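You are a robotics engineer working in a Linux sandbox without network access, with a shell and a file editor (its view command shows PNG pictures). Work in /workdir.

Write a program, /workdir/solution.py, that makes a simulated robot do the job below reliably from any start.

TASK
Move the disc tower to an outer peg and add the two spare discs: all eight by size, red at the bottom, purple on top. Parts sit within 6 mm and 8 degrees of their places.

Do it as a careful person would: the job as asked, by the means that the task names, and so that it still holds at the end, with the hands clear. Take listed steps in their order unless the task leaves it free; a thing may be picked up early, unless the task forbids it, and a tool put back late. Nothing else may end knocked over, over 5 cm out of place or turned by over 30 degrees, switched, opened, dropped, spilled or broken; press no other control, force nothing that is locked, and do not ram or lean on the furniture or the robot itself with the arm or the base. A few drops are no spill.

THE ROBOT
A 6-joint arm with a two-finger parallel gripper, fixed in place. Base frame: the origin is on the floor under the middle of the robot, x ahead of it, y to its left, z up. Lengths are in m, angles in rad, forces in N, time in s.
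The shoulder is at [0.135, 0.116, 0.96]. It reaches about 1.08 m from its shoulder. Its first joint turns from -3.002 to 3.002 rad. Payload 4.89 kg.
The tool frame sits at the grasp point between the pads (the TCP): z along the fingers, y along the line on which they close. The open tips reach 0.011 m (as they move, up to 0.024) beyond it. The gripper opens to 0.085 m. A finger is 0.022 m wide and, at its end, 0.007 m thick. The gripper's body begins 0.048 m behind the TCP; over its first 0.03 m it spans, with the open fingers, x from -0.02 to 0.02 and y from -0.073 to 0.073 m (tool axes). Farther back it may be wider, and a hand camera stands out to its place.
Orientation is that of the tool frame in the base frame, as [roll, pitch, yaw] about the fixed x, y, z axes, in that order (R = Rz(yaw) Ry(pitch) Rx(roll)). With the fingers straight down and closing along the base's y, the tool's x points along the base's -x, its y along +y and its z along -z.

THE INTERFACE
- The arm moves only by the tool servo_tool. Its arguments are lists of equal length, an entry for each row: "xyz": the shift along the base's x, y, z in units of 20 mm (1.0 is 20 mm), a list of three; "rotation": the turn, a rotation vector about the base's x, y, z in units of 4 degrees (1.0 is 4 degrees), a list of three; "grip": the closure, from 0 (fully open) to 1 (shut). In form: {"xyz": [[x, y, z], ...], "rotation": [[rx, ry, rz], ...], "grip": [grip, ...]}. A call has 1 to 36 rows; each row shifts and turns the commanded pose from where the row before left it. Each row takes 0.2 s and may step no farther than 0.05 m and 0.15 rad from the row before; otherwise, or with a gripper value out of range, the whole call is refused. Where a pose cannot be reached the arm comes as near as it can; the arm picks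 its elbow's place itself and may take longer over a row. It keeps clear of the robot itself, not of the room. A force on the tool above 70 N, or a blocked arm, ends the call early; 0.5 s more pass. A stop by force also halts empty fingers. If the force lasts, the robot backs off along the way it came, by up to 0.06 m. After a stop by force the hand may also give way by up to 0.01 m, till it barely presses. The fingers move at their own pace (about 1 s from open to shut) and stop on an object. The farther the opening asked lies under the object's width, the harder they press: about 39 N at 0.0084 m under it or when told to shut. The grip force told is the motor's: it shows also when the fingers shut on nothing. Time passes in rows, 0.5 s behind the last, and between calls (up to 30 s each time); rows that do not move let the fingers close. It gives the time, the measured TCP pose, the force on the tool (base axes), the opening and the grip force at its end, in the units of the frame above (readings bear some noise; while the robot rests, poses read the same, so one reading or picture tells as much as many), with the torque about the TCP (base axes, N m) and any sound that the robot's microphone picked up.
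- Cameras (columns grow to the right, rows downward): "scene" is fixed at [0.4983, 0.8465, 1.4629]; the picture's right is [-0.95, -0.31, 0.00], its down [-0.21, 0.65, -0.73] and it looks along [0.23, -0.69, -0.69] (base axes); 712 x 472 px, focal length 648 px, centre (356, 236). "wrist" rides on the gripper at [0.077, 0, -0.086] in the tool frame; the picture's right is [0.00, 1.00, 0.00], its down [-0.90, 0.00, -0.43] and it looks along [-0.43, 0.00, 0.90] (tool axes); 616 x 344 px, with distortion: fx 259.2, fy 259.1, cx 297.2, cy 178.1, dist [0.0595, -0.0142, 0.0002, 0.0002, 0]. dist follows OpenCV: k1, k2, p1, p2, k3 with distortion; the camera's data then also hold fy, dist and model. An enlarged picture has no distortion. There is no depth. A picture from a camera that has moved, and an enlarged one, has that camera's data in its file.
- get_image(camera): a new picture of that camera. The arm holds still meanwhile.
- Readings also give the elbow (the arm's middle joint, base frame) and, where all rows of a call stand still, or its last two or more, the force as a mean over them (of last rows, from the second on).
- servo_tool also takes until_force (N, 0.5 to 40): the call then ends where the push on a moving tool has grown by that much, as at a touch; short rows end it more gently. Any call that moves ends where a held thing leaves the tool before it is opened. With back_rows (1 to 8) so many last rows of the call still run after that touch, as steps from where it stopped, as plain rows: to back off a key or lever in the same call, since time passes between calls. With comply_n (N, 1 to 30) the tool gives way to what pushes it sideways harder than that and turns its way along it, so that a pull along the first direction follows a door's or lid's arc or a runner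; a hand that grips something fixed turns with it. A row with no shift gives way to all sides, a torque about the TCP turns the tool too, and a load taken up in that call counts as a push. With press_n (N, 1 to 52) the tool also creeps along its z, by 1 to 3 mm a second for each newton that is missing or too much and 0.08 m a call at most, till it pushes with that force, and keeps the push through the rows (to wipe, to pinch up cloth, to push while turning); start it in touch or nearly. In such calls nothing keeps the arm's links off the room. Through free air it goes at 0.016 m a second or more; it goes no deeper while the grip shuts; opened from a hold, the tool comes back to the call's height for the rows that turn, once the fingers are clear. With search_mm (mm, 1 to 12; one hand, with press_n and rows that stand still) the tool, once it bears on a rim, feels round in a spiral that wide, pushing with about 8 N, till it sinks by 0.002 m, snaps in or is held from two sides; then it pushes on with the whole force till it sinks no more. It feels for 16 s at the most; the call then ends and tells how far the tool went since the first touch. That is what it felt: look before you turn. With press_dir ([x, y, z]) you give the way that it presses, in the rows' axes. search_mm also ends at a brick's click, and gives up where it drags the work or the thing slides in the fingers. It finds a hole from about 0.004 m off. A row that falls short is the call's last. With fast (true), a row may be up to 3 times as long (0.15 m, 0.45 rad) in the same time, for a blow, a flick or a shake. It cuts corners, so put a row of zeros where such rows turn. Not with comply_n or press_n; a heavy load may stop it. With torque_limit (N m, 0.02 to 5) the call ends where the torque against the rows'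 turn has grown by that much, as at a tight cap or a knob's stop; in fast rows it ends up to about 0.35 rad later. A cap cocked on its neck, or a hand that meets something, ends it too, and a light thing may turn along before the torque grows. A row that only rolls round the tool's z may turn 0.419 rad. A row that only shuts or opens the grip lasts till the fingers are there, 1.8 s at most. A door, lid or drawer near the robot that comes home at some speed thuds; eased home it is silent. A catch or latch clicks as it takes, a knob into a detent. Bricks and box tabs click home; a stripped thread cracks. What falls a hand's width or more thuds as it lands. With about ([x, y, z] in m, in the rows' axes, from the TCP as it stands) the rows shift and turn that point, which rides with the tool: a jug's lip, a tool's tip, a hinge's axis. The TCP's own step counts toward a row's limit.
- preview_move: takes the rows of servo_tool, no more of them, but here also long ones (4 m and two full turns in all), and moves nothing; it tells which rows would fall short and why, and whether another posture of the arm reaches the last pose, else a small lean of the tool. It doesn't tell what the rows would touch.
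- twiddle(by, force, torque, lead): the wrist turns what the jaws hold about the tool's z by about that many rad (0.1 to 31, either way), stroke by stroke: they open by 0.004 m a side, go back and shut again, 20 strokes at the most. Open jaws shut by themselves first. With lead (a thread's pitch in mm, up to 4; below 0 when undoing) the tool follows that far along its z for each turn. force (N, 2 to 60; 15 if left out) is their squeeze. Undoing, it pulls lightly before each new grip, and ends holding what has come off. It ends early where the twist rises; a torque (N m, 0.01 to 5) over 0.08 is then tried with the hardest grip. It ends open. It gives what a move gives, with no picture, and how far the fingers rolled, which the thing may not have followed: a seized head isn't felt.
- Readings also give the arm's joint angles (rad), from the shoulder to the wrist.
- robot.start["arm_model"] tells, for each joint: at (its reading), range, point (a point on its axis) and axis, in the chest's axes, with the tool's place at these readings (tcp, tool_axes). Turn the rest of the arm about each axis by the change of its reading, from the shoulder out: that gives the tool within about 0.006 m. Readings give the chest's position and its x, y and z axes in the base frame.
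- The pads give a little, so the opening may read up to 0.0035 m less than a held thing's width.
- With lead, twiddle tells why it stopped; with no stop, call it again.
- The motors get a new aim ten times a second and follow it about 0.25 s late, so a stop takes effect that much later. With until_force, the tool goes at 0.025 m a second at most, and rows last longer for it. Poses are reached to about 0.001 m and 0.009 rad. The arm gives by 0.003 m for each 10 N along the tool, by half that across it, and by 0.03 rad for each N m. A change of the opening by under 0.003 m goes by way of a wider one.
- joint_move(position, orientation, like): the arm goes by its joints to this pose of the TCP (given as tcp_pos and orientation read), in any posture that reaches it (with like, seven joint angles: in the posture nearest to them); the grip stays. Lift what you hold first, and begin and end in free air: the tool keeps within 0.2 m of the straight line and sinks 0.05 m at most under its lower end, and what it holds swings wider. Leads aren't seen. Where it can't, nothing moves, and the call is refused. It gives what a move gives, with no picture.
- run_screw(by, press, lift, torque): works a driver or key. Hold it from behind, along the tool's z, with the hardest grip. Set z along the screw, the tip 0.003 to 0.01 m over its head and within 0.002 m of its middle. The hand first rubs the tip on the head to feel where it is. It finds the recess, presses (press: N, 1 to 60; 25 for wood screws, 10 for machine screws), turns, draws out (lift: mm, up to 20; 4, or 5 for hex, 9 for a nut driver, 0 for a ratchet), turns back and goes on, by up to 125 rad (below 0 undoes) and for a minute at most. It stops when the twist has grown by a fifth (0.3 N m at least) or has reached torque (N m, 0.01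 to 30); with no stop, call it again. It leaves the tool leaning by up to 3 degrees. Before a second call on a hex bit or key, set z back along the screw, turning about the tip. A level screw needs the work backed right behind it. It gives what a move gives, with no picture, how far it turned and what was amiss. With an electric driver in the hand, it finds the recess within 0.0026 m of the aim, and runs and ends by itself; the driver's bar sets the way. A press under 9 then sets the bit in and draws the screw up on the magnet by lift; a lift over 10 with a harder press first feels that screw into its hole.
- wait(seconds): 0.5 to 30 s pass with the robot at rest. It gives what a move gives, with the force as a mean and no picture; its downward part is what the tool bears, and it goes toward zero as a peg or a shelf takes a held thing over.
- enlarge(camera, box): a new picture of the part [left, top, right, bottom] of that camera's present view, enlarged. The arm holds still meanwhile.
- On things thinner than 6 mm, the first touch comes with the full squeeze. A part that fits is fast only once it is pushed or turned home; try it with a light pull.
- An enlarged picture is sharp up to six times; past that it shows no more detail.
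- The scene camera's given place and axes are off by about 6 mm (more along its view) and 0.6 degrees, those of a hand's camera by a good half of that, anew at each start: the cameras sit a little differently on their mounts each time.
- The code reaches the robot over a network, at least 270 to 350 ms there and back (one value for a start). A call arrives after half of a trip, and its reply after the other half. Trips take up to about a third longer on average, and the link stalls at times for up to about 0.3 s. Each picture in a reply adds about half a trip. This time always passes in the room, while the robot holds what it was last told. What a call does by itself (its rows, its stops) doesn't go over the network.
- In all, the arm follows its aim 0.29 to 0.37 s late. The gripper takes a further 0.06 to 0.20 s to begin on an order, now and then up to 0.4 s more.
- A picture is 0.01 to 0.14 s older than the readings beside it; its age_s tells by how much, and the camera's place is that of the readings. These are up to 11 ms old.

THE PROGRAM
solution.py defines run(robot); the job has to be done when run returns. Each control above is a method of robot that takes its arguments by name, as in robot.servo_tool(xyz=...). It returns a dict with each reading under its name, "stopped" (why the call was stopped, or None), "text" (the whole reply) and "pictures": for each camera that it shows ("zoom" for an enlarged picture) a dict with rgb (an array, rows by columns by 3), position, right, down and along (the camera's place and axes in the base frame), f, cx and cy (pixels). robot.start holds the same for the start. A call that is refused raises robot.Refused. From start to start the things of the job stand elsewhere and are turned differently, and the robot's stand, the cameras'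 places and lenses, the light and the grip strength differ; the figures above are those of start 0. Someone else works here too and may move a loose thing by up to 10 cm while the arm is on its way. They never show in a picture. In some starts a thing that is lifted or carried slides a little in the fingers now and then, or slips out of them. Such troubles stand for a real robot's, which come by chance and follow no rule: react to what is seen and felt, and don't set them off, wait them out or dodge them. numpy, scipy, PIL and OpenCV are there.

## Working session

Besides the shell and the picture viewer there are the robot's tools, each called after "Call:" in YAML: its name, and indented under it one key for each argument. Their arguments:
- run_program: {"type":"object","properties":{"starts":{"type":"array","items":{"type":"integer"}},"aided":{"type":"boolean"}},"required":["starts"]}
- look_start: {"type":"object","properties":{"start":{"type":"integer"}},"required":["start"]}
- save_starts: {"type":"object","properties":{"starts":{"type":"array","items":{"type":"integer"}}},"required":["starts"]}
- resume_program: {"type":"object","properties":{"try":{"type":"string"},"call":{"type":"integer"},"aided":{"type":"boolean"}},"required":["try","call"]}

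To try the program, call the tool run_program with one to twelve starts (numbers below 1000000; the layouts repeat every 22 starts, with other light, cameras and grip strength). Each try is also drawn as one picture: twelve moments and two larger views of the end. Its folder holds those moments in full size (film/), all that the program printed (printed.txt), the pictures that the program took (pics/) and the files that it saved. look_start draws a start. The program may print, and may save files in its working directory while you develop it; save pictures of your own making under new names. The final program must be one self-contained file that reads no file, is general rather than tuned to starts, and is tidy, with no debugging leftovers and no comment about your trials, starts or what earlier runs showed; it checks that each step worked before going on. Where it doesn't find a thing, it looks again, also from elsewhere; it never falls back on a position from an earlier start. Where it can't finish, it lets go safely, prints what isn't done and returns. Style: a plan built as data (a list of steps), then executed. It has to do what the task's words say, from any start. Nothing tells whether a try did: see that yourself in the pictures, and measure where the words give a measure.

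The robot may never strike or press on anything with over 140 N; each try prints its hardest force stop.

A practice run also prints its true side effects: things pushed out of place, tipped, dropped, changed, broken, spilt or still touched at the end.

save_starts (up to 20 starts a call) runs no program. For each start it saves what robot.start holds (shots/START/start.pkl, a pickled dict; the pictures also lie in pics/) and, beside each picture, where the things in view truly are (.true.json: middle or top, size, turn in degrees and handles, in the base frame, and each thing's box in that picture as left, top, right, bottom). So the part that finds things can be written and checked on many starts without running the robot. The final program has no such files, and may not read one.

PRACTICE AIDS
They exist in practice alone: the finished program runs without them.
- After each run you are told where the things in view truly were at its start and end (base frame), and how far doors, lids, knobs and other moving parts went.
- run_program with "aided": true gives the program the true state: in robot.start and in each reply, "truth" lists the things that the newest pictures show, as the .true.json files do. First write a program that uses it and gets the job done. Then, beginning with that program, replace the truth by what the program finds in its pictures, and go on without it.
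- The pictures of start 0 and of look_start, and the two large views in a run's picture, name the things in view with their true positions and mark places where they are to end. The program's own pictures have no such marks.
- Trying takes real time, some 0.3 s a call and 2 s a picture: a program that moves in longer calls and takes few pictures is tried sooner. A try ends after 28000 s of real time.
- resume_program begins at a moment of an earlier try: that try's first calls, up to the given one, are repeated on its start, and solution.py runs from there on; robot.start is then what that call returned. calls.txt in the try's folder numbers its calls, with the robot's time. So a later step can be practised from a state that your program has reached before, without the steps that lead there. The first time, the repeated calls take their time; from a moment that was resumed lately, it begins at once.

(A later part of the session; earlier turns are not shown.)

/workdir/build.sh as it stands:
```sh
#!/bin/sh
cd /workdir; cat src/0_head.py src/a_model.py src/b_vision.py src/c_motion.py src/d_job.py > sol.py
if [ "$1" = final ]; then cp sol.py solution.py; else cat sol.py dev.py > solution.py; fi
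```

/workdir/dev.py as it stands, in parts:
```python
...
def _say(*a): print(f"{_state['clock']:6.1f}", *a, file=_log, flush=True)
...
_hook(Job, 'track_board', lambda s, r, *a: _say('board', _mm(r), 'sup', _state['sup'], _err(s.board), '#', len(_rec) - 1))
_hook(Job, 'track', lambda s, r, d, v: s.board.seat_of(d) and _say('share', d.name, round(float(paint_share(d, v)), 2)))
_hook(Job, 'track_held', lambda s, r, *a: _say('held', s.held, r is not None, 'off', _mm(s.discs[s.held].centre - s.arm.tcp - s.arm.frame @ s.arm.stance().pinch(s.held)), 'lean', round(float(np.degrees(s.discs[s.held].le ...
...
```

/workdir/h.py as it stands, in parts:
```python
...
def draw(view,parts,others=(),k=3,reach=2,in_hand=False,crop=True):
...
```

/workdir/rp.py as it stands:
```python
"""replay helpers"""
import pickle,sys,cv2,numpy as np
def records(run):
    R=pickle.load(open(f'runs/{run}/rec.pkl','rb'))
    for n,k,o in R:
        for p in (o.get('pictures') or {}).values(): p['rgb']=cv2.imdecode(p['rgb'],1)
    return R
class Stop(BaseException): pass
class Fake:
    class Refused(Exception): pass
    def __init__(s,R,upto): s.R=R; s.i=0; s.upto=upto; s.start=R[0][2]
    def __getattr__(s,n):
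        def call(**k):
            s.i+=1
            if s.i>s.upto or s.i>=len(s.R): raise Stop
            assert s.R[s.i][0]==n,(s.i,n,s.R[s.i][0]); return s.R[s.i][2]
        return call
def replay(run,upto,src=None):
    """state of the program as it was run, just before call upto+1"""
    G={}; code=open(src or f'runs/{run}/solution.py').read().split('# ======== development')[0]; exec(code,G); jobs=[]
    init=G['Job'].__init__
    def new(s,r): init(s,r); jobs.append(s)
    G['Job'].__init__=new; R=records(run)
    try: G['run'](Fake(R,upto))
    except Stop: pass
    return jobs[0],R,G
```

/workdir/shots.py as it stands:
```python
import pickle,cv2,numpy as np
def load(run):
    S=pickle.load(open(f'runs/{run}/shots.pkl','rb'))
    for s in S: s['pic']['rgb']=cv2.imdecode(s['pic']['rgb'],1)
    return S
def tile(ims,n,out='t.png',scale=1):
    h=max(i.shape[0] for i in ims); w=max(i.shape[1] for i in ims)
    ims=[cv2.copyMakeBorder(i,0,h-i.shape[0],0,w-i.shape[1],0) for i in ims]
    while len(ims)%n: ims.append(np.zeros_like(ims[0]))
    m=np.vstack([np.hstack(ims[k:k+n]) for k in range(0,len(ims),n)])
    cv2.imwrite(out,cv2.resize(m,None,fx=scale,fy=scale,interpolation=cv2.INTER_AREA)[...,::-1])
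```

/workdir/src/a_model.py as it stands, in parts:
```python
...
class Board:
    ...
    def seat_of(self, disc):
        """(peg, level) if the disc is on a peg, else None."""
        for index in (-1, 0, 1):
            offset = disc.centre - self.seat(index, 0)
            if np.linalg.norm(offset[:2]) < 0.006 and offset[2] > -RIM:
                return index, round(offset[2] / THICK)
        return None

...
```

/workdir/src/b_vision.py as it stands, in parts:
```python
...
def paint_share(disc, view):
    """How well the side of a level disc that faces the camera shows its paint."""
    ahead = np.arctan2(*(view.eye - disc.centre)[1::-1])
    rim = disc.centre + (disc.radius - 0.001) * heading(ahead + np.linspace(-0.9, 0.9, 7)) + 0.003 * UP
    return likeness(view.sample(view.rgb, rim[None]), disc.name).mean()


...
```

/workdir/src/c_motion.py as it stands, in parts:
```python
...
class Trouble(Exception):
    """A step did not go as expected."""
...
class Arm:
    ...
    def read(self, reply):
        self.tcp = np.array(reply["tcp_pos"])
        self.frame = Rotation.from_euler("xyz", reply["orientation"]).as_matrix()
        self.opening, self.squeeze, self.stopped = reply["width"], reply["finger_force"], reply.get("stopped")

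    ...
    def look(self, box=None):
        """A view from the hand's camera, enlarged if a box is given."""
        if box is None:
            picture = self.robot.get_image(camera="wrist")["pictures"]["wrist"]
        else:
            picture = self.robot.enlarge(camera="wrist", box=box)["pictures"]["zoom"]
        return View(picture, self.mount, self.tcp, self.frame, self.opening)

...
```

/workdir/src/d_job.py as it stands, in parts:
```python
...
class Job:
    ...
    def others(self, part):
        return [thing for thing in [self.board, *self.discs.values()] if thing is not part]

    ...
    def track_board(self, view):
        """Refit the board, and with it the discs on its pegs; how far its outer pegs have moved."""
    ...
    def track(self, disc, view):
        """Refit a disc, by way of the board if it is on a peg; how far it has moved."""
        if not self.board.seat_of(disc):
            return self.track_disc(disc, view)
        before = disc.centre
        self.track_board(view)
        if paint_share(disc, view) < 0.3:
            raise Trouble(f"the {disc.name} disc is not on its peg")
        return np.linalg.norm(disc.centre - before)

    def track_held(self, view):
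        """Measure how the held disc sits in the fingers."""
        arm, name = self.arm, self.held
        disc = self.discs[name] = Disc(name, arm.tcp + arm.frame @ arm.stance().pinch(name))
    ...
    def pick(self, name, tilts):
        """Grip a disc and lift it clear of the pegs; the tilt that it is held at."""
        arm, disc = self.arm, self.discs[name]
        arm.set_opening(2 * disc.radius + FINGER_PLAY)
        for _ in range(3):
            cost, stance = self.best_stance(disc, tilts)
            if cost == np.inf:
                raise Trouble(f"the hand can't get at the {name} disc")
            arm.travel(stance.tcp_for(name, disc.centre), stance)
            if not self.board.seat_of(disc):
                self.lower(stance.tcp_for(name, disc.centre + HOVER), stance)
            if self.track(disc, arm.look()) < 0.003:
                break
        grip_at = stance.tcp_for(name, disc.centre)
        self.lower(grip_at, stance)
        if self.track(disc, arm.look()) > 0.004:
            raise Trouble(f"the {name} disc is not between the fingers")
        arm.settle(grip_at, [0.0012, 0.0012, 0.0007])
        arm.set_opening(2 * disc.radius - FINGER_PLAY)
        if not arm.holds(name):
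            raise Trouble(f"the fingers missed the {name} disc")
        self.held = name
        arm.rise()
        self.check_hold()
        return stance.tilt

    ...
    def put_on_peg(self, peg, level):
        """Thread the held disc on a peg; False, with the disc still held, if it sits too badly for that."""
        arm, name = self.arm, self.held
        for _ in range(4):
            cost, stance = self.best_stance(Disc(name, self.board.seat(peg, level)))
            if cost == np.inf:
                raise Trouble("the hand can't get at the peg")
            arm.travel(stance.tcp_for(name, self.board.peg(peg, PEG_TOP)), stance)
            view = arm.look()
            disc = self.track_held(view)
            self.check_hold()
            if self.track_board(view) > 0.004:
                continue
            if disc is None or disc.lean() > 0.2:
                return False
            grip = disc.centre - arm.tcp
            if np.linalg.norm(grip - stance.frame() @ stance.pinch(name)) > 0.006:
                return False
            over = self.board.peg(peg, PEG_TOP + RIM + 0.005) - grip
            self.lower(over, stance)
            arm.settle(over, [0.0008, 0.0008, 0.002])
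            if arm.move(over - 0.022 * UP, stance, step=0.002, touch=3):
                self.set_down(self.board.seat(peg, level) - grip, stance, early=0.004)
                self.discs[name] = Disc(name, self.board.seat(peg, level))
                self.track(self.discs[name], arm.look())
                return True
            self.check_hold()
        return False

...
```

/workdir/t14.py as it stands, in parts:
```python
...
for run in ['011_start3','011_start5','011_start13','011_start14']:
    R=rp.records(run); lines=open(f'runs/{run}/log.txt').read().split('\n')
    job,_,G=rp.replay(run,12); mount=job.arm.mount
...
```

Call:
run_program:
  starts: [0,1,2,4,6,7,8,9,10,11,12,13]
  aided: true

```text
start 0: the program ran to its end; ended at 724 s after 242 calls; force stops 0; side effects: none; picture: runs/012_start0/film.png
truly, at the start (base frame, m): wooden peg board middle [0.74, 0.397, 0.852], turned 123.0 degrees; red disc middle [0.552, 0.359, 0.788], turned 150.0 degrees; blue disc middle [0.74, 0.397, 0.8], turned 125.0 degrees; orange disc middle [0.74, 0.396, 0.815], turned 142.0 degrees; large green disc middle [0.74, 0.397, 0.831], turned 159.0 degrees; yellow disc middle [0.739, 0.397, 0.846], turned 176.0 degrees; pink disc middle [0.741, 0.397, 0.861], turned -167.0 degrees; small green disc middle [0.739, 0.397, 0.876], turned -150.0 degrees; purple disc middle [0.75, 0.215, 0.788], turned 77.0 degrees
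truly, at the end (base frame, m): wooden peg board middle [0.74, 0.397, 0.852], turned 123.0 degrees; red disc middle [0.552, 0.359, 0.788], turned 150.0 degrees; blue disc middle [0.74, 0.398, 0.8], turned 125.0 degrees; orange disc middle [0.74, 0.397, 0.815], turned 142.0 degrees; large green disc middle [0.868, 0.43, 0.788], turned -160.0 degrees; yellow disc middle [0.605, 0.454, 0.788], turned 167.0 degrees; pink disc middle [0.702, 0.294, 0.788], turned -173.0 degrees; small green disc middle [0.668, 0.356, 0.788], turned -150.0 degrees; terminal cover middle [0.661, 0.615, 0.816], turned to -0.0 degrees (shut 0.0, open 85.0); mains cord middle [0.986, 0.462, 0.783]; power unit middle [0.678, 0.698, 0.818], turned -45.0 degrees; black capacitor middle [0.69, 0.773, 0.863], turned -45.0 degrees
truly, parts that move: terminal cover turns from 0 (shut) to 85 (open) degrees: -0 at the start, -0 to -0 on the way, -0 at the end; red stop button slides from 0 (shut) to 4 (open) mm: 0 at the start, 0 to 0 on the way, 0 at the end
Looking again, as the orange disc is not on its peg.
Looking again, as the orange disc is not on its peg.
Looking again, as the orange disc is not on its peg.
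Looking again, as the orange disc is not on its peg.
Looking again, as the orange disc is not on its peg.
Looking again, as the orange disc is not on its peg.
Looking again, as the orange disc is not on its peg.
Looking again, as the orange disc is not on its peg.
Looking again, as the orange disc is not on its peg.
Looking again, as the orange disc is not on its peg.
Looking again, as the orange disc is not on its peg.
Looking again, as the orange disc is not on its peg.
Looking again, as the orange disc is not on its peg.
Looking again, as the orange disc is not on its peg.
Not done. Not stacked: red, blue, orange, large green, yellow, pink, small green, purple. Not found: none.

start 1: the program ran to its end; ended at 749 s after 242 calls; force stops 0; side effects: none; picture: runs/012_start1/film.png
truly, at the start (base frame, m): wooden peg board middle [0.649, 0.445, 0.852], turned -30.0 degrees; red disc middle [0.485, 0.558, 0.788], turned 138.0 degrees; blue disc middle [0.649, 0.444, 0.8], turned -28.0 degrees; orange disc middle [0.649, 0.445, 0.815], turned -11.0 degrees; large green disc middle [0.649, 0.444, 0.831], turned 6.0 degrees; yellow disc middle [0.65, 0.445, 0.846], turned 23.0 degrees; pink disc middle [0.648, 0.444, 0.861], turned 40.0 degrees; small green disc middle [0.649, 0.445, 0.876], turned 57.0 degrees; purple disc middle [0.535, 0.351, 0.788], turned 52.0 degrees
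truly, at the end (base frame, m): wooden peg board middle [0.649, 0.445, 0.852], turned -30.0 degrees; red disc middle [0.485, 0.558, 0.788], turned 138.0 degrees; blue disc middle [0.649, 0.444, 0.8], turned -28.0 degrees; orange disc middle [0.649, 0.445, 0.815], turned -11.0 degrees; large green disc middle [0.785, 0.51, 0.788], turned 26.0 degrees; yellow disc middle [0.777, 0.325, 0.788], turned -13.0 degrees; pink disc middle [0.705, 0.308, 0.788], turned 6.0 degrees; small green disc middle [0.648, 0.349, 0.788], turned 45.0 degrees; purple disc middle [0.535, 0.351, 0.788], turned 52.0 degrees; mains cord middle [0.88, 0.568, 0.783]; terminal cover middle [0.555, 0.721, 0.816], turned to -0.0 degrees (shut 0.0, open 85.0); power unit middle [0.571, 0.804, 0.818], turned -45.0 degrees; red stop button middle [0.5, 0.816, 0.869], slid to 0.0 (shut 0.0, open 0.004)
truly, parts that move: terminal cover turns from 0 (shut) to 85 (open) degrees: -0 at the start, -0 to -0 on the way, -0 at the end; red stop button slides from 0 (shut) to 4 (open) mm: 0 at the start, 0 to 0 on the way, 0 at the end
Looking again, as the orange disc is not on its peg.
Looking again, as the orange disc is not on its peg.
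Looking again, as the orange disc is not on its peg.
Looking again, as the orange disc is not on its peg.
Looking again, as the orange disc is not on its peg.
Looking again, as the orange disc is not on its peg.
Looking again, as the orange disc is not on its peg.
Looking again, as the orange disc is not on its peg.
Looking again, as the orange disc is not on its peg.
Looking again, as the orange disc is not on its peg.
Looking again, as the orange disc is not on its peg.
Looking again, as the orange disc is not on its peg.
Looking again, as the orange disc is not on its peg.
Looking again, as the orange disc is not on its peg.
Not done. Not stacked: red, blue, orange, large green, yellow, pink, small green, purple. Not found: none.

start 2: the program ran to its end; ended at 777 s after 227 calls; force stops 0; side effects: none; picture: runs/012_start2/film.png
truly, at the start (base frame, m): wooden peg board middle [0.726, 0.334, 0.852], turned -142.0 degrees; red disc middle [0.551, 0.391, 0.788], turned -73.0 degrees; blue disc middle [0.725, 0.334, 0.8], turned -140.0 degrees; orange disc middle [0.726, 0.334, 0.815], turned -123.0 degrees; large green disc middle [0.725, 0.334, 0.831], turned -106.0 degrees; yellow disc middle [0.726, 0.334, 0.846], turned -89.0 degrees; pink disc middle [0.726, 0.335, 0.861], turned -72.0 degrees; small green disc middle [0.726, 0.334, 0.876], turned -55.0 degrees; purple disc middle [0.748, 0.219, 0.788], turned -123.0 degrees
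truly, at the end (base frame, m): wooden peg board middle [0.726, 0.334, 0.852], turned -142.0 degrees; red disc middle [0.551, 0.391, 0.788], turned -73.0 degrees; blue disc middle [0.725, 0.334, 0.8], turned -140.0 degrees; orange disc middle [0.727, 0.334, 0.815], turned -123.0 degrees; large green disc middle [0.726, 0.334, 0.831], turned -106.0 degrees; yellow disc middle [0.807, 0.486, 0.788], turned -51.0 degrees; pink disc middle [0.869, 0.318, 0.788], turned 46.0 degrees; small green disc middle [0.815, 0.254, 0.788], turned 30.0 degrees; purple disc middle [0.748, 0.219, 0.788], turned -123.0 degrees; mains cord middle [0.915, 0.532, 0.783]; terminal cover middle [0.591, 0.686, 0.816], turned to -0.0 degrees (shut 0.0, open 85.0)
truly, parts that move: terminal cover turns from 0 (shut) to 85 (open) degrees: -0 at the start, -0 to -0 on the way, -0 at the end
Looking again, as the large green disc is not on its peg.
Looking again, as the large green disc is not on its peg.
Looking again, as the large green disc is not on its peg.
Looking again, as the large green disc is not on its peg.
Looking again, as the large green disc is not on its peg.
Looking again, as the large green disc is not on its peg.
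Looking again, as the large green disc is not on its peg.
Looking again, as the large green disc is not on its peg.
Looking again, as the large green disc is not on its peg.
Looking again, as the large green disc is not on its peg.
Looking again, as the large green disc is not on its peg.
Looking again, as the large green disc is not on its peg.
Looking again, as the large green disc is not on its peg.
Looking again, as the large green disc is not on its peg.
Not done. Not stacked: red, blue, orange, large green, yellow, pink, small green, purple. Not found: none.

start 4: the program ran to its end; ended at 768 s after 239 calls; force stops 0; side effects: none; picture: runs/012_start4/film.png
truly, at the start (base frame, m): wooden peg board middle [0.712, 0.466, 0.852], turned -69.0 degrees; red disc middle [0.533, 0.588, 0.788], turned 101.0 degrees; blue disc middle [0.712, 0.465, 0.8], turned -67.0 degrees; orange disc middle [0.712, 0.466, 0.815], turned -50.0 degrees; large green disc middle [0.712, 0.465, 0.831], turned -33.0 degrees; yellow disc middle [0.713, 0.465, 0.846], turned -16.0 degrees; pink disc middle [0.711, 0.466, 0.861], turned 1.0 degrees; small green disc middle [0.713, 0.466, 0.876], turned 18.0 degrees; purple disc middle [0.795, 0.34, 0.788], turned 20.0 degrees
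truly, at the end (base frame, m): wooden peg board middle [0.713, 0.465, 0.852], turned -69.0 degrees; red disc middle [0.533, 0.588, 0.788], turned 101.0 degrees; blue disc middle [0.712, 0.465, 0.8], turned -67.0 degrees; orange disc middle [0.713, 0.466, 0.815], turned -49.0 degrees; large green disc middle [0.586, 0.504, 0.788], turned -80.0 degrees; yellow disc middle [0.77, 0.266, 0.788], turned -15.0 degrees; pink disc middle [0.865, 0.404, 0.788], turned 39.0 degrees; small green disc middle [0.841, 0.514, 0.788], turned 76.0 degrees; purple disc middle [0.795, 0.34, 0.788], turned 20.0 degrees; terminal cover middle [0.626, 0.721, 0.816], turned to -0.0 degrees (shut 0.0, open 85.0); mains cord middle [0.951, 0.567, 0.783]; power unit middle [0.642, 0.804, 0.818], turned -45.0 degrees; red stop button middle [0.571, 0.816, 0.869], slid to 0.0 (shut 0.0, open 0.004); black capacitor middle [0.655, 0.879, 0.863], turned -45.0 degrees
truly, parts that move: terminal cover turns from 0 (shut) to 85 (open) degrees: -0 at the start, -0 to -0 on the way, -0 at the end; red stop button slides from 0 (shut) to 4 (open) mm: 0 at the start, 0 to 0 on the way, 0 at the end
Looking again, as the orange disc is not on its peg.
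Looking again, as the orange disc is not on its peg.
Looking again, as the orange disc is not on its peg.
Looking again, as the orange disc is not on its peg.
Looking again, as the orange disc is not on its peg.
Looking again, as the orange disc is not on its peg.
Looking again, as the orange disc is not on its peg.
Looking again, as the orange disc is not on its peg.
Looking again, as the orange disc is not on its peg.
Looking again, as the orange disc is not on its peg.
Looking again, as the orange disc is not on its peg.
Looking again, as the orange disc is not on its peg.
Looking again, as the orange disc is not on its peg.
Looking again, as the orange disc is not on its peg.
Not done. Not stacked: red, blue, orange, large green, yellow, pink, small green, purple. Not found: none.

start 6: the program ran to its end; ended at 755 s after 241 calls; force stops 0; side effects: none; picture: runs/012_start6/film.png
truly, at the start (base frame, m): wooden peg board middle [0.783, 0.455, 0.852], turned -50.0 degrees; red disc middle [0.656, 0.568, 0.788], turned 111.0 degrees; blue disc middle [0.783, 0.454, 0.8], turned -48.0 degrees; orange disc middle [0.784, 0.455, 0.815], turned -31.0 degrees; large green disc middle [0.783, 0.454, 0.831], turned -14.0 degrees; yellow disc middle [0.784, 0.455, 0.846], turned 3.0 degrees; pink disc middle [0.783, 0.455, 0.861], turned 20.0 degrees; small green disc middle [0.784, 0.455, 0.876], turned 37.0 degrees; purple disc middle [0.758, 0.348, 0.788], turned 76.0 degrees
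truly, at the end (base frame, m): wooden peg board middle [0.783, 0.455, 0.852], turned -50.0 degrees; red disc middle [0.656, 0.568, 0.788], turned 111.0 degrees; blue disc middle [0.783, 0.454, 0.8], turned -48.0 degrees; orange disc middle [0.784, 0.455, 0.815], turned -31.0 degrees; large green disc middle [0.928, 0.303, 0.788], turned -36.0 degrees; yellow disc middle [0.936, 0.375, 0.788], turned -1.0 degrees; pink disc middle [0.912, 0.494, 0.788], turned 55.0 degrees; small green disc middle [0.856, 0.319, 0.788], turned 14.0 degrees; purple disc middle [0.758, 0.348, 0.788], turned 76.0 degrees; terminal cover middle [0.732, 0.756, 0.816], turned to -0.0 degrees (shut 0.0, open 85.0); mains cord middle [1.057, 0.603, 0.783]; red stop button middle [0.677, 0.851, 0.869], slid to 0.0 (shut 0.0, open 0.004); power unit middle [0.749, 0.839, 0.818], turned -45.0 degrees
truly, parts that move: terminal cover turns from 0 (shut) to 85 (open) degrees: -0 at the start, -0 to -0 on the way, -0 at the end; red stop button slides from 0 (shut) to 4 (open) mm: 0 at the start, 0 to 0 on the way, 0 at the end
Looking again, as the large green disc is not on its peg.
Looking again, as the large green disc is not on its peg.
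Looking again, as the orange disc is not on its peg.
Looking again, as the orange disc is not on its peg.
Looking again, as the orange disc is not on its peg.
Looking again, as the orange disc is not on its peg.
Looking again, as the orange disc is not on its peg.
Looking again, as the orange disc is not on its peg.
Looking again, as the orange disc is not on its peg.
Looking again, as the orange disc is not on its peg.
Looking again, as the orange disc is not on its peg.
Looking again, as the orange disc is not on its peg.
Looking again, as the orange disc is not on its peg.
Looking again, as the orange disc is not on its peg.
Not done. Not stacked: red, blue, orange, large green, yellow, pink, small green, purple. Not found: none.

start 7: the program ran to its end; ended at 808 s after 241 calls; force stops 0; side effects: none; picture: runs/012_start7/film.png
truly, at the start (base frame, m): wooden peg board middle [0.807, 0.324, 0.852], turned -125.0 degrees; red disc middle [0.606, 0.458, 0.788], turned 123.0 degrees; blue disc middle [0.807, 0.324, 0.8], turned -123.0 degrees; orange disc middle [0.808, 0.324, 0.815], turned -106.0 degrees; large green disc middle [0.807, 0.324, 0.831], turned -89.0 degrees; yellow disc middle [0.807, 0.324, 0.846], turned -72.0 degrees; pink disc middle [0.807, 0.325, 0.861], turned -55.0 degrees; small green disc middle [0.808, 0.324, 0.876], turned -38.0 degrees; purple disc middle [0.731, 0.183, 0.788], turned 129.0 degrees
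truly, at the end (base frame, m): wooden peg board middle [0.807, 0.324, 0.852], turned -125.0 degrees; red disc middle [0.606, 0.458, 0.788], turned 123.0 degrees; blue disc middle [0.807, 0.324, 0.8], turned -123.0 degrees; orange disc middle [0.808, 0.324, 0.815], turned -106.0 degrees; large green disc middle [0.999, 0.302, 0.788], turned -3.0 degrees; yellow disc middle [0.926, 0.34, 0.788], turned 46.0 degrees; pink disc middle [0.863, 0.214, 0.788], turned 25.0 degrees; small green disc middle [0.91, 0.276, 0.788], turned 43.0 degrees; purple disc middle [0.731, 0.183, 0.788], turned 129.0 degrees; mains cord middle [1.021, 0.497, 0.783]; terminal cover middle [0.697, 0.65, 0.816], turned to -0.0 degrees (shut 0.0, open 85.0); power unit middle [0.713, 0.733, 0.818], turned -45.0 degrees
truly, parts that move: terminal cover turns from 0 (shut) to 85 (open) degrees: -0 at the start, -0 to -0 on the way, -0 at the end; red stop button slides from 0 (shut) to 4 (open) mm: 0 at the start, 0 to 0 on the way, 0 at the end
Looking again, as the orange disc is not on its peg.
Looking again, as the orange disc is not on its peg.
Looking again, as the orange disc is not on its peg.
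Looking again, as the orange disc is not on its peg.
Looking again, as the orange disc is not on its peg.
Looking again, as the orange disc is not on its peg.
Looking again, as the orange disc is not on its peg.
Looking again, as the orange disc is not on its peg.
Looking again, as the orange disc is not on its peg.
Looking again, as the orange disc is not on its peg.
Looking again, as the orange disc is not on its peg.
Looking again, as the orange disc is not on its peg.
Looking again, as the orange disc is not on its peg.
Looking again, as the orange disc is not on its peg.
Not done. Not stacked: red, blue, orange, large green, yellow, pink, small green, purple. Not found: none.

start 8: the program ran to its end; ended at 760 s after 243 calls; force stops 0; side effects: none; picture: runs/012_start8/film.png
truly, at the start (base frame, m): wooden peg board middle [0.766, 0.51, 0.852], turned -70.0 degrees; red disc middle [0.556, 0.588, 0.788], turned 63.0 degrees; blue disc middle [0.765, 0.51, 0.8], turned -67.0 degrees; orange disc middle [0.766, 0.511, 0.815], turned -50.0 degrees; large green disc middle [0.765, 0.51, 0.831], turned -33.0 degrees; yellow disc middle [0.766, 0.51, 0.846], turned -16.0 degrees; pink disc middle [0.765, 0.511, 0.861], turned 1.0 degrees; small green disc middle [0.766, 0.51, 0.876], turned 18.0 degrees; purple disc middle [0.833, 0.328, 0.788], turned 78.0 degrees
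truly, at the end (base frame, m): wooden peg board middle [0.766, 0.51, 0.852], turned -70.0 degrees; red disc middle [0.556, 0.588, 0.788], turned 63.0 degrees; orange disc middle [0.766, 0.511, 0.815], turned -50.0 degrees; large green disc middle [0.95, 0.43, 0.788], turned 2.0 degrees; yellow disc middle [0.894, 0.383, 0.788], turned 17.0 degrees; pink disc middle [0.901, 0.551, 0.788], turned 58.0 degrees; small green disc middle [0.909, 0.488, 0.788], turned 71.0 degrees; purple disc middle [0.833, 0.328, 0.788], turned 78.0 degrees; mains cord middle [0.986, 0.603, 0.783]; terminal cover middle [0.662, 0.756, 0.816], turned to -0.0 degrees (shut 0.0, open 85.0); power unit middle [0.678, 0.839, 0.818], turned -45.0 degrees
truly, parts that move: terminal cover turns from 0 (shut) to 85 (open) degrees: -0 at the start, -0 to -0 on the way, -0 at the end; red stop button slides from 0 (shut) to 4 (open) mm: 0 at the start, 0 to 0 on the way, 0 at the end
Looking again, as the orange disc is not on its peg.
Looking again, as the orange disc is not on its peg.
Looking again, as the orange disc is not on its peg.
Looking again, as the orange disc is not on its peg.
Looking again, as the orange disc is not on its peg.
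Looking again, as the orange disc is not on its peg.
Looking again, as the orange disc is not on its peg.
Looking again, as the orange disc is not on its peg.
Looking again, as the orange disc is not on its peg.
Looking again, as the orange disc is not on its peg.
Looking again, as the orange disc is not on its peg.
Looking again, as the orange disc is not on its peg.
Looking again, as the orange disc is not on its peg.
Looking again, as the orange disc is not on its peg.
Not done. Not stacked: red, blue, orange, large green, yellow, pink, small green, purple. Not found: none.

start 9: the program ran to its end; ended at 756 s after 242 calls; force stops 0; side effects: none; picture: runs/012_start9/film.png
truly, at the start (base frame, m): wooden peg board middle [0.759, 0.482, 0.852], turned -167.0 degrees; red disc middle [0.583, 0.634, 0.788], turned -110.0 degrees; blue disc middle [0.759, 0.482, 0.8], turned -165.0 degrees; orange disc middle [0.76, 0.481, 0.815], turned -148.0 degrees; large green disc middle [0.759, 0.482, 0.831], turned -131.0 degrees; yellow disc middle [0.759, 0.481, 0.846], turned -114.0 degrees; pink disc middle [0.76, 0.482, 0.861], turned -97.0 degrees; small green disc middle [0.759, 0.481, 0.876], turned -80.0 degrees; purple disc middle [0.918, 0.397, 0.788], turned 161.0 degrees
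truly, at the end (base frame, m): wooden peg board middle [0.76, 0.482, 0.852], turned -167.0 degrees; red disc middle [0.583, 0.634, 0.788], turned -110.0 degrees; blue disc middle [0.759, 0.482, 0.8], turned -165.0 degrees; orange disc middle [0.76, 0.482, 0.815], turned -148.0 degrees; yellow disc middle [0.847, 0.371, 0.788], turned 153.0 degrees; pink disc middle [0.679, 0.568, 0.788], turned 175.0 degrees; small green disc middle [0.791, 0.401, 0.788], turned -137.0 degrees; terminal cover middle [0.732, 0.756, 0.816], turned to -0.0 degrees (shut 0.0, open 85.0); mains cord middle [1.057, 0.603, 0.783]; red stop button middle [0.677, 0.851, 0.869], slid to 0.0 (shut 0.0, open 0.004); power unit middle [0.749, 0.839, 0.818], turned -45.0 degrees; black capacitor middle [0.761, 0.915, 0.863], turned -45.0 degrees
truly, parts that move: terminal cover turns from 0 (shut) to 85 (open) degrees: -0 at the start, -0 to -0 on the way, -0 at the end; red stop button slides from 0 (shut) to 4 (open) mm: 0 at the start, 0 to 0 on the way, 0 at the end
Looking again, as the orange disc is not on its peg.
Looking again, as the orange disc is not on its peg.
Looking again, as the orange disc is not on its peg.
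Looking again, as the orange disc is not on its peg.
Looking again, as the orange disc is not on its peg.
Looking again, as the orange disc is not on its peg.
Looking again, as the orange disc is not on its peg.
Looking again, as the orange disc is not on its peg.
Looking again, as the orange disc is not on its peg.
Looking again, as the orange disc is not on its peg.
Looking again, as the orange disc is not on its peg.
Looking again, as the orange disc is not on its peg.
Looking again, as the orange disc is not on its peg.
Looking again, as the orange disc is not on its peg.
Not done. Not stacked: red, blue, orange, large green, yellow, pink, small green, purple. Not found: none.

start 10: the program ran to its end; ended at 715 s after 241 calls; force stops 0; side effects: none; picture: runs/012_start10/film.png
truly, at the start (base frame, m): wooden peg board middle [0.768, 0.499, 0.852], turned 154.0 degrees; red disc middle [0.587, 0.657, 0.788], turned 143.0 degrees; blue disc middle [0.768, 0.499, 0.8], turned 156.0 degrees; orange disc middle [0.768, 0.498, 0.815], turned 173.0 degrees; large green disc middle [0.768, 0.499, 0.831], turned -170.0 degrees; yellow disc middle [0.767, 0.499, 0.846], turned -153.0 degrees; pink disc middle [0.769, 0.499, 0.861], turned -136.0 degrees; small green disc middle [0.768, 0.498, 0.876], turned -119.0 degrees; purple disc middle [0.719, 0.371, 0.788], turned 56.0 degrees
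truly, at the end (base frame, m): wooden peg board middle [0.768, 0.499, 0.852], turned 154.0 degrees; red disc middle [0.587, 0.657, 0.788], turned 143.0 degrees; blue disc middle [0.768, 0.499, 0.8], turned 156.0 degrees; orange disc middle [0.768, 0.498, 0.815], turned 173.0 degrees; large green disc middle [0.918, 0.449, 0.788], turned -168.0 degrees; yellow disc middle [0.664, 0.627, 0.788], turned 173.0 degrees; pink disc middle [0.634, 0.555, 0.788], turned -168.0 degrees; small green disc middle [0.834, 0.38, 0.788], turned -146.0 degrees; purple disc middle [0.719, 0.371, 0.788], turned 56.0 degrees; mains cord middle [0.986, 0.674, 0.783]; terminal cover middle [0.661, 0.827, 0.816], turned to -0.0 degrees (shut 0.0, open 85.0)
truly, parts that move: terminal cover turns from 0 (shut) to 85 (open) degrees: -0 at the start, -0 to -0 on the way, -0 at the end; red stop button slides from 0 (shut) to 4 (open) mm: 0 at the start, 0 to 0 on the way, 0 at the end
Looking again, as the orange disc is not on its peg.
Looking again, as the orange disc is not on its peg.
Looking again, as the orange disc is not on its peg.
Looking again, as the orange disc is not on its peg.
Looking again, as the orange disc is not on its peg.
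Looking again, as the orange disc is not on its peg.
Looking again, as the orange disc is not on its peg.
Looking again, as the orange disc is not on its peg.
Looking again, as the orange disc is not on its peg.
Looking again, as the orange disc is not on its peg.
Looking again, as the orange disc is not on its peg.
Looking again, as the orange disc is not on its peg.
Looking again, as the orange disc is not on its peg.
Looking again, as the orange disc is not on its peg.
Not done. Not stacked: red, blue, orange, large green, yellow, pink, small green, purple. Not found: none.

start 11: the program ran to its end; ended at 714 s after 227 calls; force stops 0; side effects: none; picture: runs/012_start11/film.png
truly, at the start (base frame, m): wooden peg board middle [0.682, 0.426, 0.852], turned -39.0 degrees; red disc middle [0.553, 0.561, 0.788], turned 142.0 degrees; blue disc middle [0.682, 0.425, 0.8], turned -36.0 degrees; orange disc middle [0.682, 0.426, 0.815], turned -19.0 degrees; large green disc middle [0.682, 0.425, 0.831], turned -2.0 degrees; yellow disc middle [0.682, 0.426, 0.846], turned 15.0 degrees; pink disc middle [0.681, 0.426, 0.861], turned 32.0 degrees; small green disc middle [0.682, 0.426, 0.876], turned 49.0 degrees; purple disc middle [0.824, 0.265, 0.788], turned 134.0 degrees
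truly, at the end (base frame, m): wooden peg board middle [0.682, 0.426, 0.852], turned -39.0 degrees; red disc middle [0.553, 0.561, 0.788], turned 142.0 degrees; blue disc middle [0.682, 0.425, 0.8], turned -36.0 degrees; orange disc middle [0.682, 0.427, 0.815], turned -19.0 degrees; large green disc middle [0.682, 0.426, 0.831], turned -2.0 degrees; yellow disc middle [0.785, 0.5, 0.788], turned 56.0 degrees; pink disc middle [0.843, 0.449, 0.788], turned 40.0 degrees; small green disc middle [0.73, 0.29, 0.788], turned 23.0 degrees; purple disc middle [0.824, 0.265, 0.788], turned 134.0 degrees; terminal cover middle [0.662, 0.686, 0.816], turned to -0.0 degrees (shut 0.0, open 85.0); mains cord middle [0.986, 0.532, 0.783]; red stop button middle [0.606, 0.781, 0.869], slid to 0.0 (shut 0.0, open 0.004); power unit middle [0.678, 0.768, 0.818], turned -45.0 degrees; black capacitor middle [0.691, 0.844, 0.863], turned -45.0 degrees
truly, parts that move: terminal cover turns from 0 (shut) to 85 (open) degrees: -0 at the start, -0 to -0 on the way, -0 at the end; red stop button slides from 0 (shut) to 4 (open) mm: 0 at the start, 0 to 0 on the way, 0 at the end
Looking again, as the large green disc is not on its peg.
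Looking again, as the large green disc is not on its peg.
Looking again, as the large green disc is not on its peg.
Looking again, as the large green disc is not on its peg.
Looking again, as the large green disc is not on its peg.
Looking again, as the large green disc is not on its peg.
Looking again, as the large green disc is not on its peg.
Looking again, as the large green disc is not on its peg.
Looking again, as the large green disc is not on its peg.
Looking again, as the large green disc is not on its peg.
Looking again, as the large green disc is not on its peg.
Looking again, as the large green disc is not on its peg.
Looking again, as the large green disc is not on its peg.
Looking again, as the large green disc is not on its peg.
Not done. Not stacked: red, blue, orange, large green, yellow, pink, small green, purple. Not found: none.

start 12: the program ran to its end; ended at 736 s after 242 calls; force stops 0; side effects: none; picture: runs/012_start12/film.png
truly, at the start (base frame, m): wooden peg board middle [0.713, 0.373, 0.852], turned 157.0 degrees; red disc middle [0.517, 0.436, 0.788], turned -155.0 degrees; blue disc middle [0.713, 0.373, 0.8], turned 159.0 degrees; orange disc middle [0.713, 0.372, 0.815], turned 176.0 degrees; large green disc middle [0.713, 0.373, 0.831], turned -167.0 degrees; yellow disc middle [0.712, 0.373, 0.846], turned -150.0 degrees; pink disc middle [0.713, 0.373, 0.861], turned -133.0 degrees; small green disc middle [0.712, 0.373, 0.876], turned -116.0 degrees; purple disc middle [0.744, 0.195, 0.788], turned -83.0 degrees
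truly, at the end (base frame, m): wooden peg board middle [0.713, 0.373, 0.852], turned 157.0 degrees; red disc middle [0.517, 0.436, 0.788], turned -155.0 degrees; blue disc middle [0.713, 0.374, 0.8], turned 159.0 degrees; orange disc middle [0.713, 0.372, 0.815], turned 176.0 degrees; large green disc middle [0.801, 0.477, 0.788], turned -127.0 degrees; yellow disc middle [0.881, 0.269, 0.788], turned -171.0 degrees; terminal cover middle [0.661, 0.615, 0.816], turned to -0.0 degrees (shut 0.0, open 85.0); mains cord middle [0.986, 0.462, 0.783]; red stop button middle [0.606, 0.71, 0.869], slid to 0.0 (shut 0.0, open 0.004); power unit middle [0.678, 0.698, 0.818], turned -45.0 degrees; black capacitor middle [0.69, 0.773, 0.863], turned -45.0 degrees
truly, parts that move: terminal cover turns from 0 (shut) to 85 (open) degrees: -0 at the start, -0 to -0 on the way, -0 at the end; red stop button slides from 0 (shut) to 4 (open) mm: 0 at the start, 0 to 0 on the way, 0 at the end
Looking again, as the orange disc is not on its peg.
Looking again, as the orange disc is not on its peg.
Looking again, as the orange disc is not on its peg.
Looking again, as the orange disc is not on its peg.
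Looking again, as the orange disc is not on its peg.
Looking again, as the orange disc is not on its peg.
Looking again, as the orange disc is not on its peg.
Looking again, as the orange disc is not on its peg.
Looking again, as the orange disc is not on its peg.
Looking again, as the orange disc is not on its peg.
Looking again, as the orange disc is not on its peg.
Looking again, as the orange disc is not on its peg.
Looking again, as the orange disc is not on its peg.
Looking again, as the orange disc is not on its peg.
Not done. Not stacked: red, blue, orange, large green, yellow, pink, small green, purple. Not found: none.

start 13: the program ran to its end; ended at 774 s after 243 calls; force stops 0; side effects: none; picture: runs/012_start13/film.png
truly, at the start (base frame, m): wooden peg board middle [0.738, 0.499, 0.852], turned -148.0 degrees; red disc middle [0.526, 0.507, 0.788], turned -135.0 degrees; blue disc middle [0.737, 0.499, 0.8], turned -145.0 degrees; orange disc middle [0.739, 0.498, 0.815], turned -128.0 degrees; large green disc middle [0.738, 0.499, 0.831], turned -111.0 degrees; yellow disc middle [0.738, 0.498, 0.846], turned -94.0 degrees; pink disc middle [0.738, 0.499, 0.861], turned -77.0 degrees; small green disc middle [0.738, 0.498, 0.876], turned -60.0 degrees; purple disc middle [0.859, 0.427, 0.788], turned -101.0 degrees
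truly, at the end (base frame, m): wooden peg board middle [0.739, 0.499, 0.852], turned -148.0 degrees; red disc middle [0.526, 0.507, 0.788], turned -135.0 degrees; blue disc middle [0.738, 0.499, 0.8], turned -145.0 degrees; orange disc middle [0.739, 0.499, 0.815], turned -128.0 degrees; large green disc middle [0.906, 0.515, 0.788], turned -173.0 degrees; pink disc middle [0.764, 0.369, 0.788], turned -138.0 degrees; small green disc middle [0.787, 0.427, 0.788], turned -121.0 degrees; purple disc middle [0.859, 0.427, 0.788], turned -101.0 degrees; terminal cover middle [0.697, 0.721, 0.816], turned to -0.0 degrees (shut 0.0, open 85.0); mains cord middle [1.021, 0.567, 0.783]; red stop button middle [0.641, 0.816, 0.869], slid to 0.0 (shut 0.0, open 0.004); power unit middle [0.713, 0.804, 0.818], turned -45.0 degrees; black capacitor middle [0.726, 0.879, 0.863], turned -45.0 degrees
truly, parts that move: terminal cover turns from 0 (shut) to 85 (open) degrees: -0 at the start, -0 to -0 on the way, -0 at the end; red stop button slides from 0 (shut) to 4 (open) mm: 0 at the start, 0 to 0 on the way, 0 at the end
Looking again, as the orange disc is not on its peg.
Looking again, as the orange disc is not on its peg.
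Looking again, as the orange disc is not on its peg.
Looking again, as the orange disc is not on its peg.
Looking again, as the orange disc is not on its peg.
Looking again, as the orange disc is not on its peg.
Looking again, as the orange disc is not on its peg.
Looking again, as the orange disc is not on its peg.
Looking again, as the orange disc is not on its peg.
Looking again, as the orange disc is not on its peg.
Looking again, as the orange disc is not on its peg.
Looking again, as the orange disc is not on its peg.
Looking again, as the orange disc is not on its peg.
Looking again, as the orange disc is not on its peg.
Not done. Not stacked: red, blue, orange, large green, yellow, pink, small green, purple. Not found: none.
```

```bash
cd /workdir; grep -n "TROUBLE" runs/012_start0/log.txt | head -2; grep -h "share [a-z]" runs/012_start0/log.txt | head -9; python - <<'E'
import rp,cv2,numpy as np,re
L=[l for l in open('runs/012_start0/log.txt') if 'TROUBLE' in l][0]
i=int(L.split('#')[1].split()[0]); R=rp.records('012_start0')
cv2.imwrite('t.png',R[i][2]['pictures']['wrist']['rgb'][...,::-1])
E
```

```text
93: 201.3 TROUBLE track the orange disc is not on its peg # 73 sup 0.95
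118: 242.0 TROUBLE track the orange disc is not on its peg # 86 sup 0.95
  53.5 share small green 1.0
  57.9 share small green 1.0
  87.2 share pink 1.0
  92.2 share pink 1.0
 122.0 share yellow 1.0
 127.7 share yellow 1.0
 160.5 share large green 1.0
 166.6 share large green 1.0
```

View /workdir/t.png

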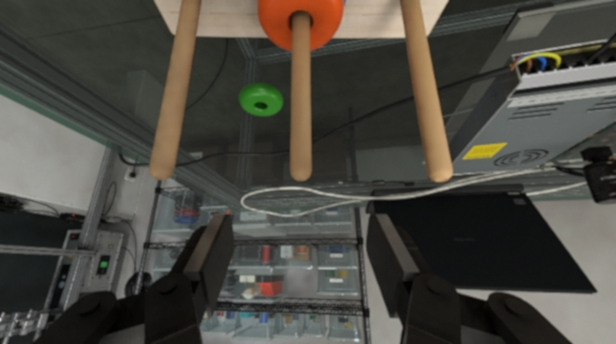

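```bash
cd /workdir; cat > ed.py <<'E'
def sub(f,a,b):
    f=f if '.' in f else {'a':'src/a_model.py','b':'src/b_vision.py','c':'src/c_motion.py','d':'src/d_job.py'}[f]
    s=open(f).read(); assert s.count(a)==1,(f,a,s.count(a)); open(f,'w').write(s.replace(a,b))
E
python - <<'E'
from ed import sub
sub('d','''        before = disc.centre
        self.track_board(view)
        if paint_share(disc, view) < 0.3:
            raise Trouble(f"the {disc.name} disc is not on its peg")
        return np.linalg.norm(disc.centre - before)
''','''        before = disc.centre
        self.track_board(view)
        return np.linalg.norm(disc.centre - before)

    def check_between_fingers(self, disc):
        view = self.arm.look()
        if self.track(disc, view) > 0.004 or paint_share(disc, view) < 0.3:
            raise Trouble(f"the {disc.name} disc is not in its place between the fingers")
''')
sub('d','''        if self.track(disc, arm.look()) > 0.004:
            raise Trouble(f"the {name} disc is not between the fingers")
''','''        self.check_between_fingers(disc)
''')
sub('d','self.track(self.discs[name], arm.look())','self.check_between_fingers(self.discs[name])')
sub('dev.py','''s.board.seat_of(d) and _say('share', d.name, round(float(paint_share(d, v)), 2)))''','''_say('share', d.name, round(float(paint_share(d, v)), 2)))''')
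E
./build.sh; grep -h "   find" runs/012_start*/log.txt | awk '$1<30' | cut -c10- | sort | awk '{print}' | python -c "
import sys,ast,collections,numpy as np
D=collections.defaultdict(list)
for l in sys.stdin:
    l=l.strip()[5:]
    if 'None'==l.split()[-1]: print('NONE',l); continue
    n,r=l.split(' (',1); m,_,s=ast.literal_eval('('+r); m=sorted(x for x in m if x is not None); D[n].append(round(np.mean(m[-3:]),2))
for n in D: print(n,sorted(map(float,D[n])))
"
```

```text
blue [0.79, 0.83, 0.84, 0.85, 0.85, 0.85, 0.86, 0.87, 0.88, 0.89, 0.9, 0.92]
large green [0.88, 0.89, 0.89, 0.91, 0.92, 0.93, 0.94, 0.94, 0.95, 0.95, 0.97, 0.97]
orange [0.94, 0.95, 0.96, 0.96, 0.96, 0.96, 0.96, 0.97, 0.97, 0.97, 0.98, 0.98]
pink [0.8, 0.81, 0.82, 0.85, 0.86, 0.87, 0.89, 0.9, 0.9, 0.93, 0.94, 0.95]
purple [0.88, 0.96, 0.97, 0.99, 0.99, 0.99, 0.99, 1.0, 1.0, 1.0, 1.0, 1.0]
red [0.98, 0.99, 0.99, 1.0, 1.0, 1.0, 1.0, 1.0, 1.0, 1.0, 1.0, 1.0]
small green [0.95, 0.97, 0.97, 0.97, 0.98, 0.98, 0.98, 1.0, 1.0, 1.0, 1.0, 1.0]
yellow [0.9, 0.92, 0.93, 0.93, 0.93, 0.93, 0.94, 0.94, 0.94, 0.94, 0.95, 0.96]
```

Call:
run_program:
  starts: [0,13]
  aided: true

```text
start 0: the program ran to its end; ended at 647 s after 268 calls; force stops 0; side effects: none; picture: runs/013_start0/film.png
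truly, at the start (base frame, m): wooden peg board middle [0.74, 0.397, 0.852], turned 123.0 degrees; red disc middle [0.552, 0.359, 0.788], turned 150.0 degrees; blue disc middle [0.74, 0.397, 0.8], turned 125.0 degrees; orange disc middle [0.74, 0.396, 0.815], turned 142.0 degrees; large green disc middle [0.74, 0.397, 0.831], turned 159.0 degrees; yellow disc middle [0.739, 0.397, 0.846], turned 176.0 degrees; pink disc middle [0.741, 0.397, 0.861], turned -167.0 degrees; small green disc middle [0.739, 0.397, 0.876], turned -150.0 degrees; purple disc middle [0.75, 0.215, 0.788], turned 77.0 degrees
truly, at the end (base frame, m): wooden peg board middle [0.74, 0.397, 0.852], turned 123.0 degrees; red disc middle [0.703, 0.454, 0.8], turned 146.0 degrees; blue disc middle [0.702, 0.454, 0.815], turned 106.0 degrees; orange disc middle [0.703, 0.454, 0.831], turned 128.0 degrees; large green disc middle [0.703, 0.454, 0.846], turned 164.0 degrees; yellow disc middle [0.702, 0.453, 0.861], turned 165.0 degrees; pink disc middle [0.703, 0.454, 0.876], turned 154.0 degrees; small green disc middle [0.702, 0.453, 0.892], turned -86.0 degrees; purple disc middle [0.703, 0.455, 0.907], turned 74.0 degrees; terminal cover middle [0.661, 0.615, 0.816], turned to -0.0 degrees (shut 0.0, open 85.0); mains cord middle [0.986, 0.462, 0.783]; power unit middle [0.678, 0.698, 0.818], turned -45.0 degrees
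truly, parts that move: terminal cover turns from 0 (shut) to 85 (open) degrees: -0 at the start, -0 to -0 on the way, -0 at the end; red stop button slides from 0 (shut) to 4 (open) mm: 0 at the start, 0 to 0 on the way, 0 at the end
Looking again, as the board is not where it was expected.
Done: all eight discs are on an outer peg, by size.

start 13: the program ran to its end; ended at 1776 s after 664 calls; force stops 0; side effects: none; picture: runs/013_start13/film.png
truly, at the start (base frame, m): wooden peg board middle [0.738, 0.499, 0.852], turned -148.0 degrees; red disc middle [0.526, 0.507, 0.788], turned -135.0 degrees; blue disc middle [0.737, 0.499, 0.8], turned -145.0 degrees; orange disc middle [0.739, 0.498, 0.815], turned -128.0 degrees; large green disc middle [0.738, 0.499, 0.831], turned -111.0 degrees; yellow disc middle [0.738, 0.498, 0.846], turned -94.0 degrees; pink disc middle [0.738, 0.499, 0.861], turned -77.0 degrees; small green disc middle [0.738, 0.498, 0.876], turned -60.0 degrees; purple disc middle [0.859, 0.427, 0.788], turned -101.0 degrees
truly, at the end (base frame, m): wooden peg board middle [0.738, 0.499, 0.852], turned -148.0 degrees; red disc middle [0.682, 0.463, 0.8], turned 35.0 degrees; blue disc middle [0.68, 0.463, 0.815], turned -145.0 degrees; orange disc middle [0.68, 0.464, 0.831], turned -133.0 degrees; large green disc middle [0.68, 0.464, 0.846], turned -99.0 degrees; yellow disc middle [0.681, 0.462, 0.861], turned -159.0 degrees; pink disc middle [0.68, 0.462, 0.876], turned -141.0 degrees; small green disc middle [0.681, 0.462, 0.892], turned -135.0 degrees; purple disc middle [0.731, 0.388, 0.788], turned -87.0 degrees; terminal cover middle [0.697, 0.721, 0.816], turned to -0.0 degrees (shut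 0.0, open 85.0); mains cord middle [1.021, 0.567, 0.783]
truly, parts that move: terminal cover turns from 0 (shut) to 85 (open) degrees: -0 at the start, -0 to -0 on the way, -0 at the end; red stop button slides from 0 (shut) to 4 (open) mm: 0 at the start, 0 to 0 on the way, 0 at the end
Looking again, as the board is not where it was expected.
Looking again, as the board is not where it was expected.
Looking again, as the board is not where it was expected.
Looking again, as the board is not where it was expected.
Looking again, as the board is not where it was expected.
Looking again, as the board is not where it was expected.
Looking again, as the board is not where it was expected.
Looking again, as the board is not where it was expected.
Looking again, as the board is not where it was expected.
Looking again, as the board is not where it was expected.
Looking again, as the board is not where it was expected.
Looking again, as the board is not where it was expected.
Looking again, as the board is not where it was expected.
Looking again, as the board is not where it was expected.
Not done. Not stacked: purple. Not found: none.
```

```bash
cd /workdir; grep -n -B4 "TROUBLE" runs/013_start0/log.txt | cut -c1-170; grep -n -B3 "TROUBLE" runs/013_start13/log.txt | cut -c1-170 | head -24; cat > t15.py <<'E'
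from h import *
import rp,sys
ims=[]
for run in sys.argv[1:]:
    run,k=(run.split(':')+['0'])[:2]
    L=[l for l in open(f'runs/{run}/log.txt') if 'TROUBLE' in l][int(k)]
    i=int(L.split('#')[1].split()[0])
    job,R,G=rp.replay(run,i)
    arm=job.arm
    j=max(j for j in range(i+1) if 'wrist' in (R[j][2].get('pictures') or {}))
    v=G['View'](R[j][2]['pictures']['wrist'],arm.mount,arm.tcp,arm.frame,arm.opening)
    ims.append(draw(v,[job.board],job.others(job.board),k=2,crop=False))
cv2.imwrite('t.png',np.vstack(ims)[...,::-1])
E
python t15.py 013_start0 013_start13
```

```text
140- 300.4    move True [0.5, -0.6, -0.2] F [-0.2, 0.2, 0.2] w 0.0624 38.7 
141- 305.8    move True [0.1, 0.1, 0.8] F [0.3, 0.0, 0.2] w 0.0624 38.6 
142- 309.0    move False [0.9, 0.4, 6.1] F [0.3, -0.1, -0.2] w 0.0624 38.5 stopped in row 12: the force on the tool changed by as much as was asked; the commanded pose no
143- 310.6 SET [0.8, 0.4, 0.1]
144: 310.6 TROUBLE track_board the board is not where it was expected # 118 sup None
316- 675.2 PICKED purple tilt 45 swing 0 w -0.4
317- 678.0    move True [-1.2, 1.1, -0.0] F [0.7, 0.6, 0.1] w 0.0294 34.4 
318- 678.0 held purple True off [-1.9, -1.0, 0.4] lean 1.2 sup 0.75  err [-4.1, -2.5, 0.8] truetilt 0 # 273
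319: 678.0 TROUBLE track_board the board is not where it was expected # 273 sup None
--
359- 754.3 PICKED purple tilt 45 swing 33 w -0.9
360- 756.8    move True [-1.8, 0.6, -1.0] F [0.0, 0.0, 0.0] w 0.0289 32.8 
361- 756.8 held purple True off [-1.7, -1.5, 0.0] lean 0.8 sup 0.74  err [-3.3, -2.1, 0.4] truetilt 0 # 301
362: 756.8 TROUBLE track_board the board is not where it was expected # 301 sup None
--
402- 835.8 PICKED purple tilt 45 swing 12 w -0.7
403- 838.0    move True [-1.2, 0.4, 0.2] F [-0.6, 0.2, -0.4] w 0.0291 33.9 
404- 838.0 held purple True off [-2.1, -1.9, -0.1] lean 0.3 sup 0.73  err [-3.1, -2.0, 0.5] truetilt 0 # 329
405: 838.0 TROUBLE track_board the board is not where it was expected # 329 sup None
--
445- 919.0 PICKED purple tilt 45 swing 9 w -0.3
446- 921.5    move True [-0.6, -0.5, 0.7] F [0.3, -0.1, -0.8] w 0.0295 34.4 
447- 921.5 held purple True off [-2.1, -2.1, 0.1] lean 0.5 sup 0.76  err [-2.4, -2.1, 0.2] truetilt 0 # 358
448: 921.5 TROUBLE track_board the board is not where it was expected # 358 sup None
--
488-1002.7 PICKED purple tilt 45 swing 9 w -0.6
489-1004.7    move True [-0.6, -0.9, 0.1] F [0.2, 0.7, 0.6] w 0.0292 34.1 
490-1004.7 held purple True off [-2.8, -1.8, 0.1] lean 0.7 sup 0.72  err [-3.1, -1.5, 0.6] truetilt 0 # 387
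491:1004.7 TROUBLE track_board the board is not where it was expected # 387 sup None
Looking again, as the board is not where it was expected.
Looking again, as the board is not where it was expected.
```

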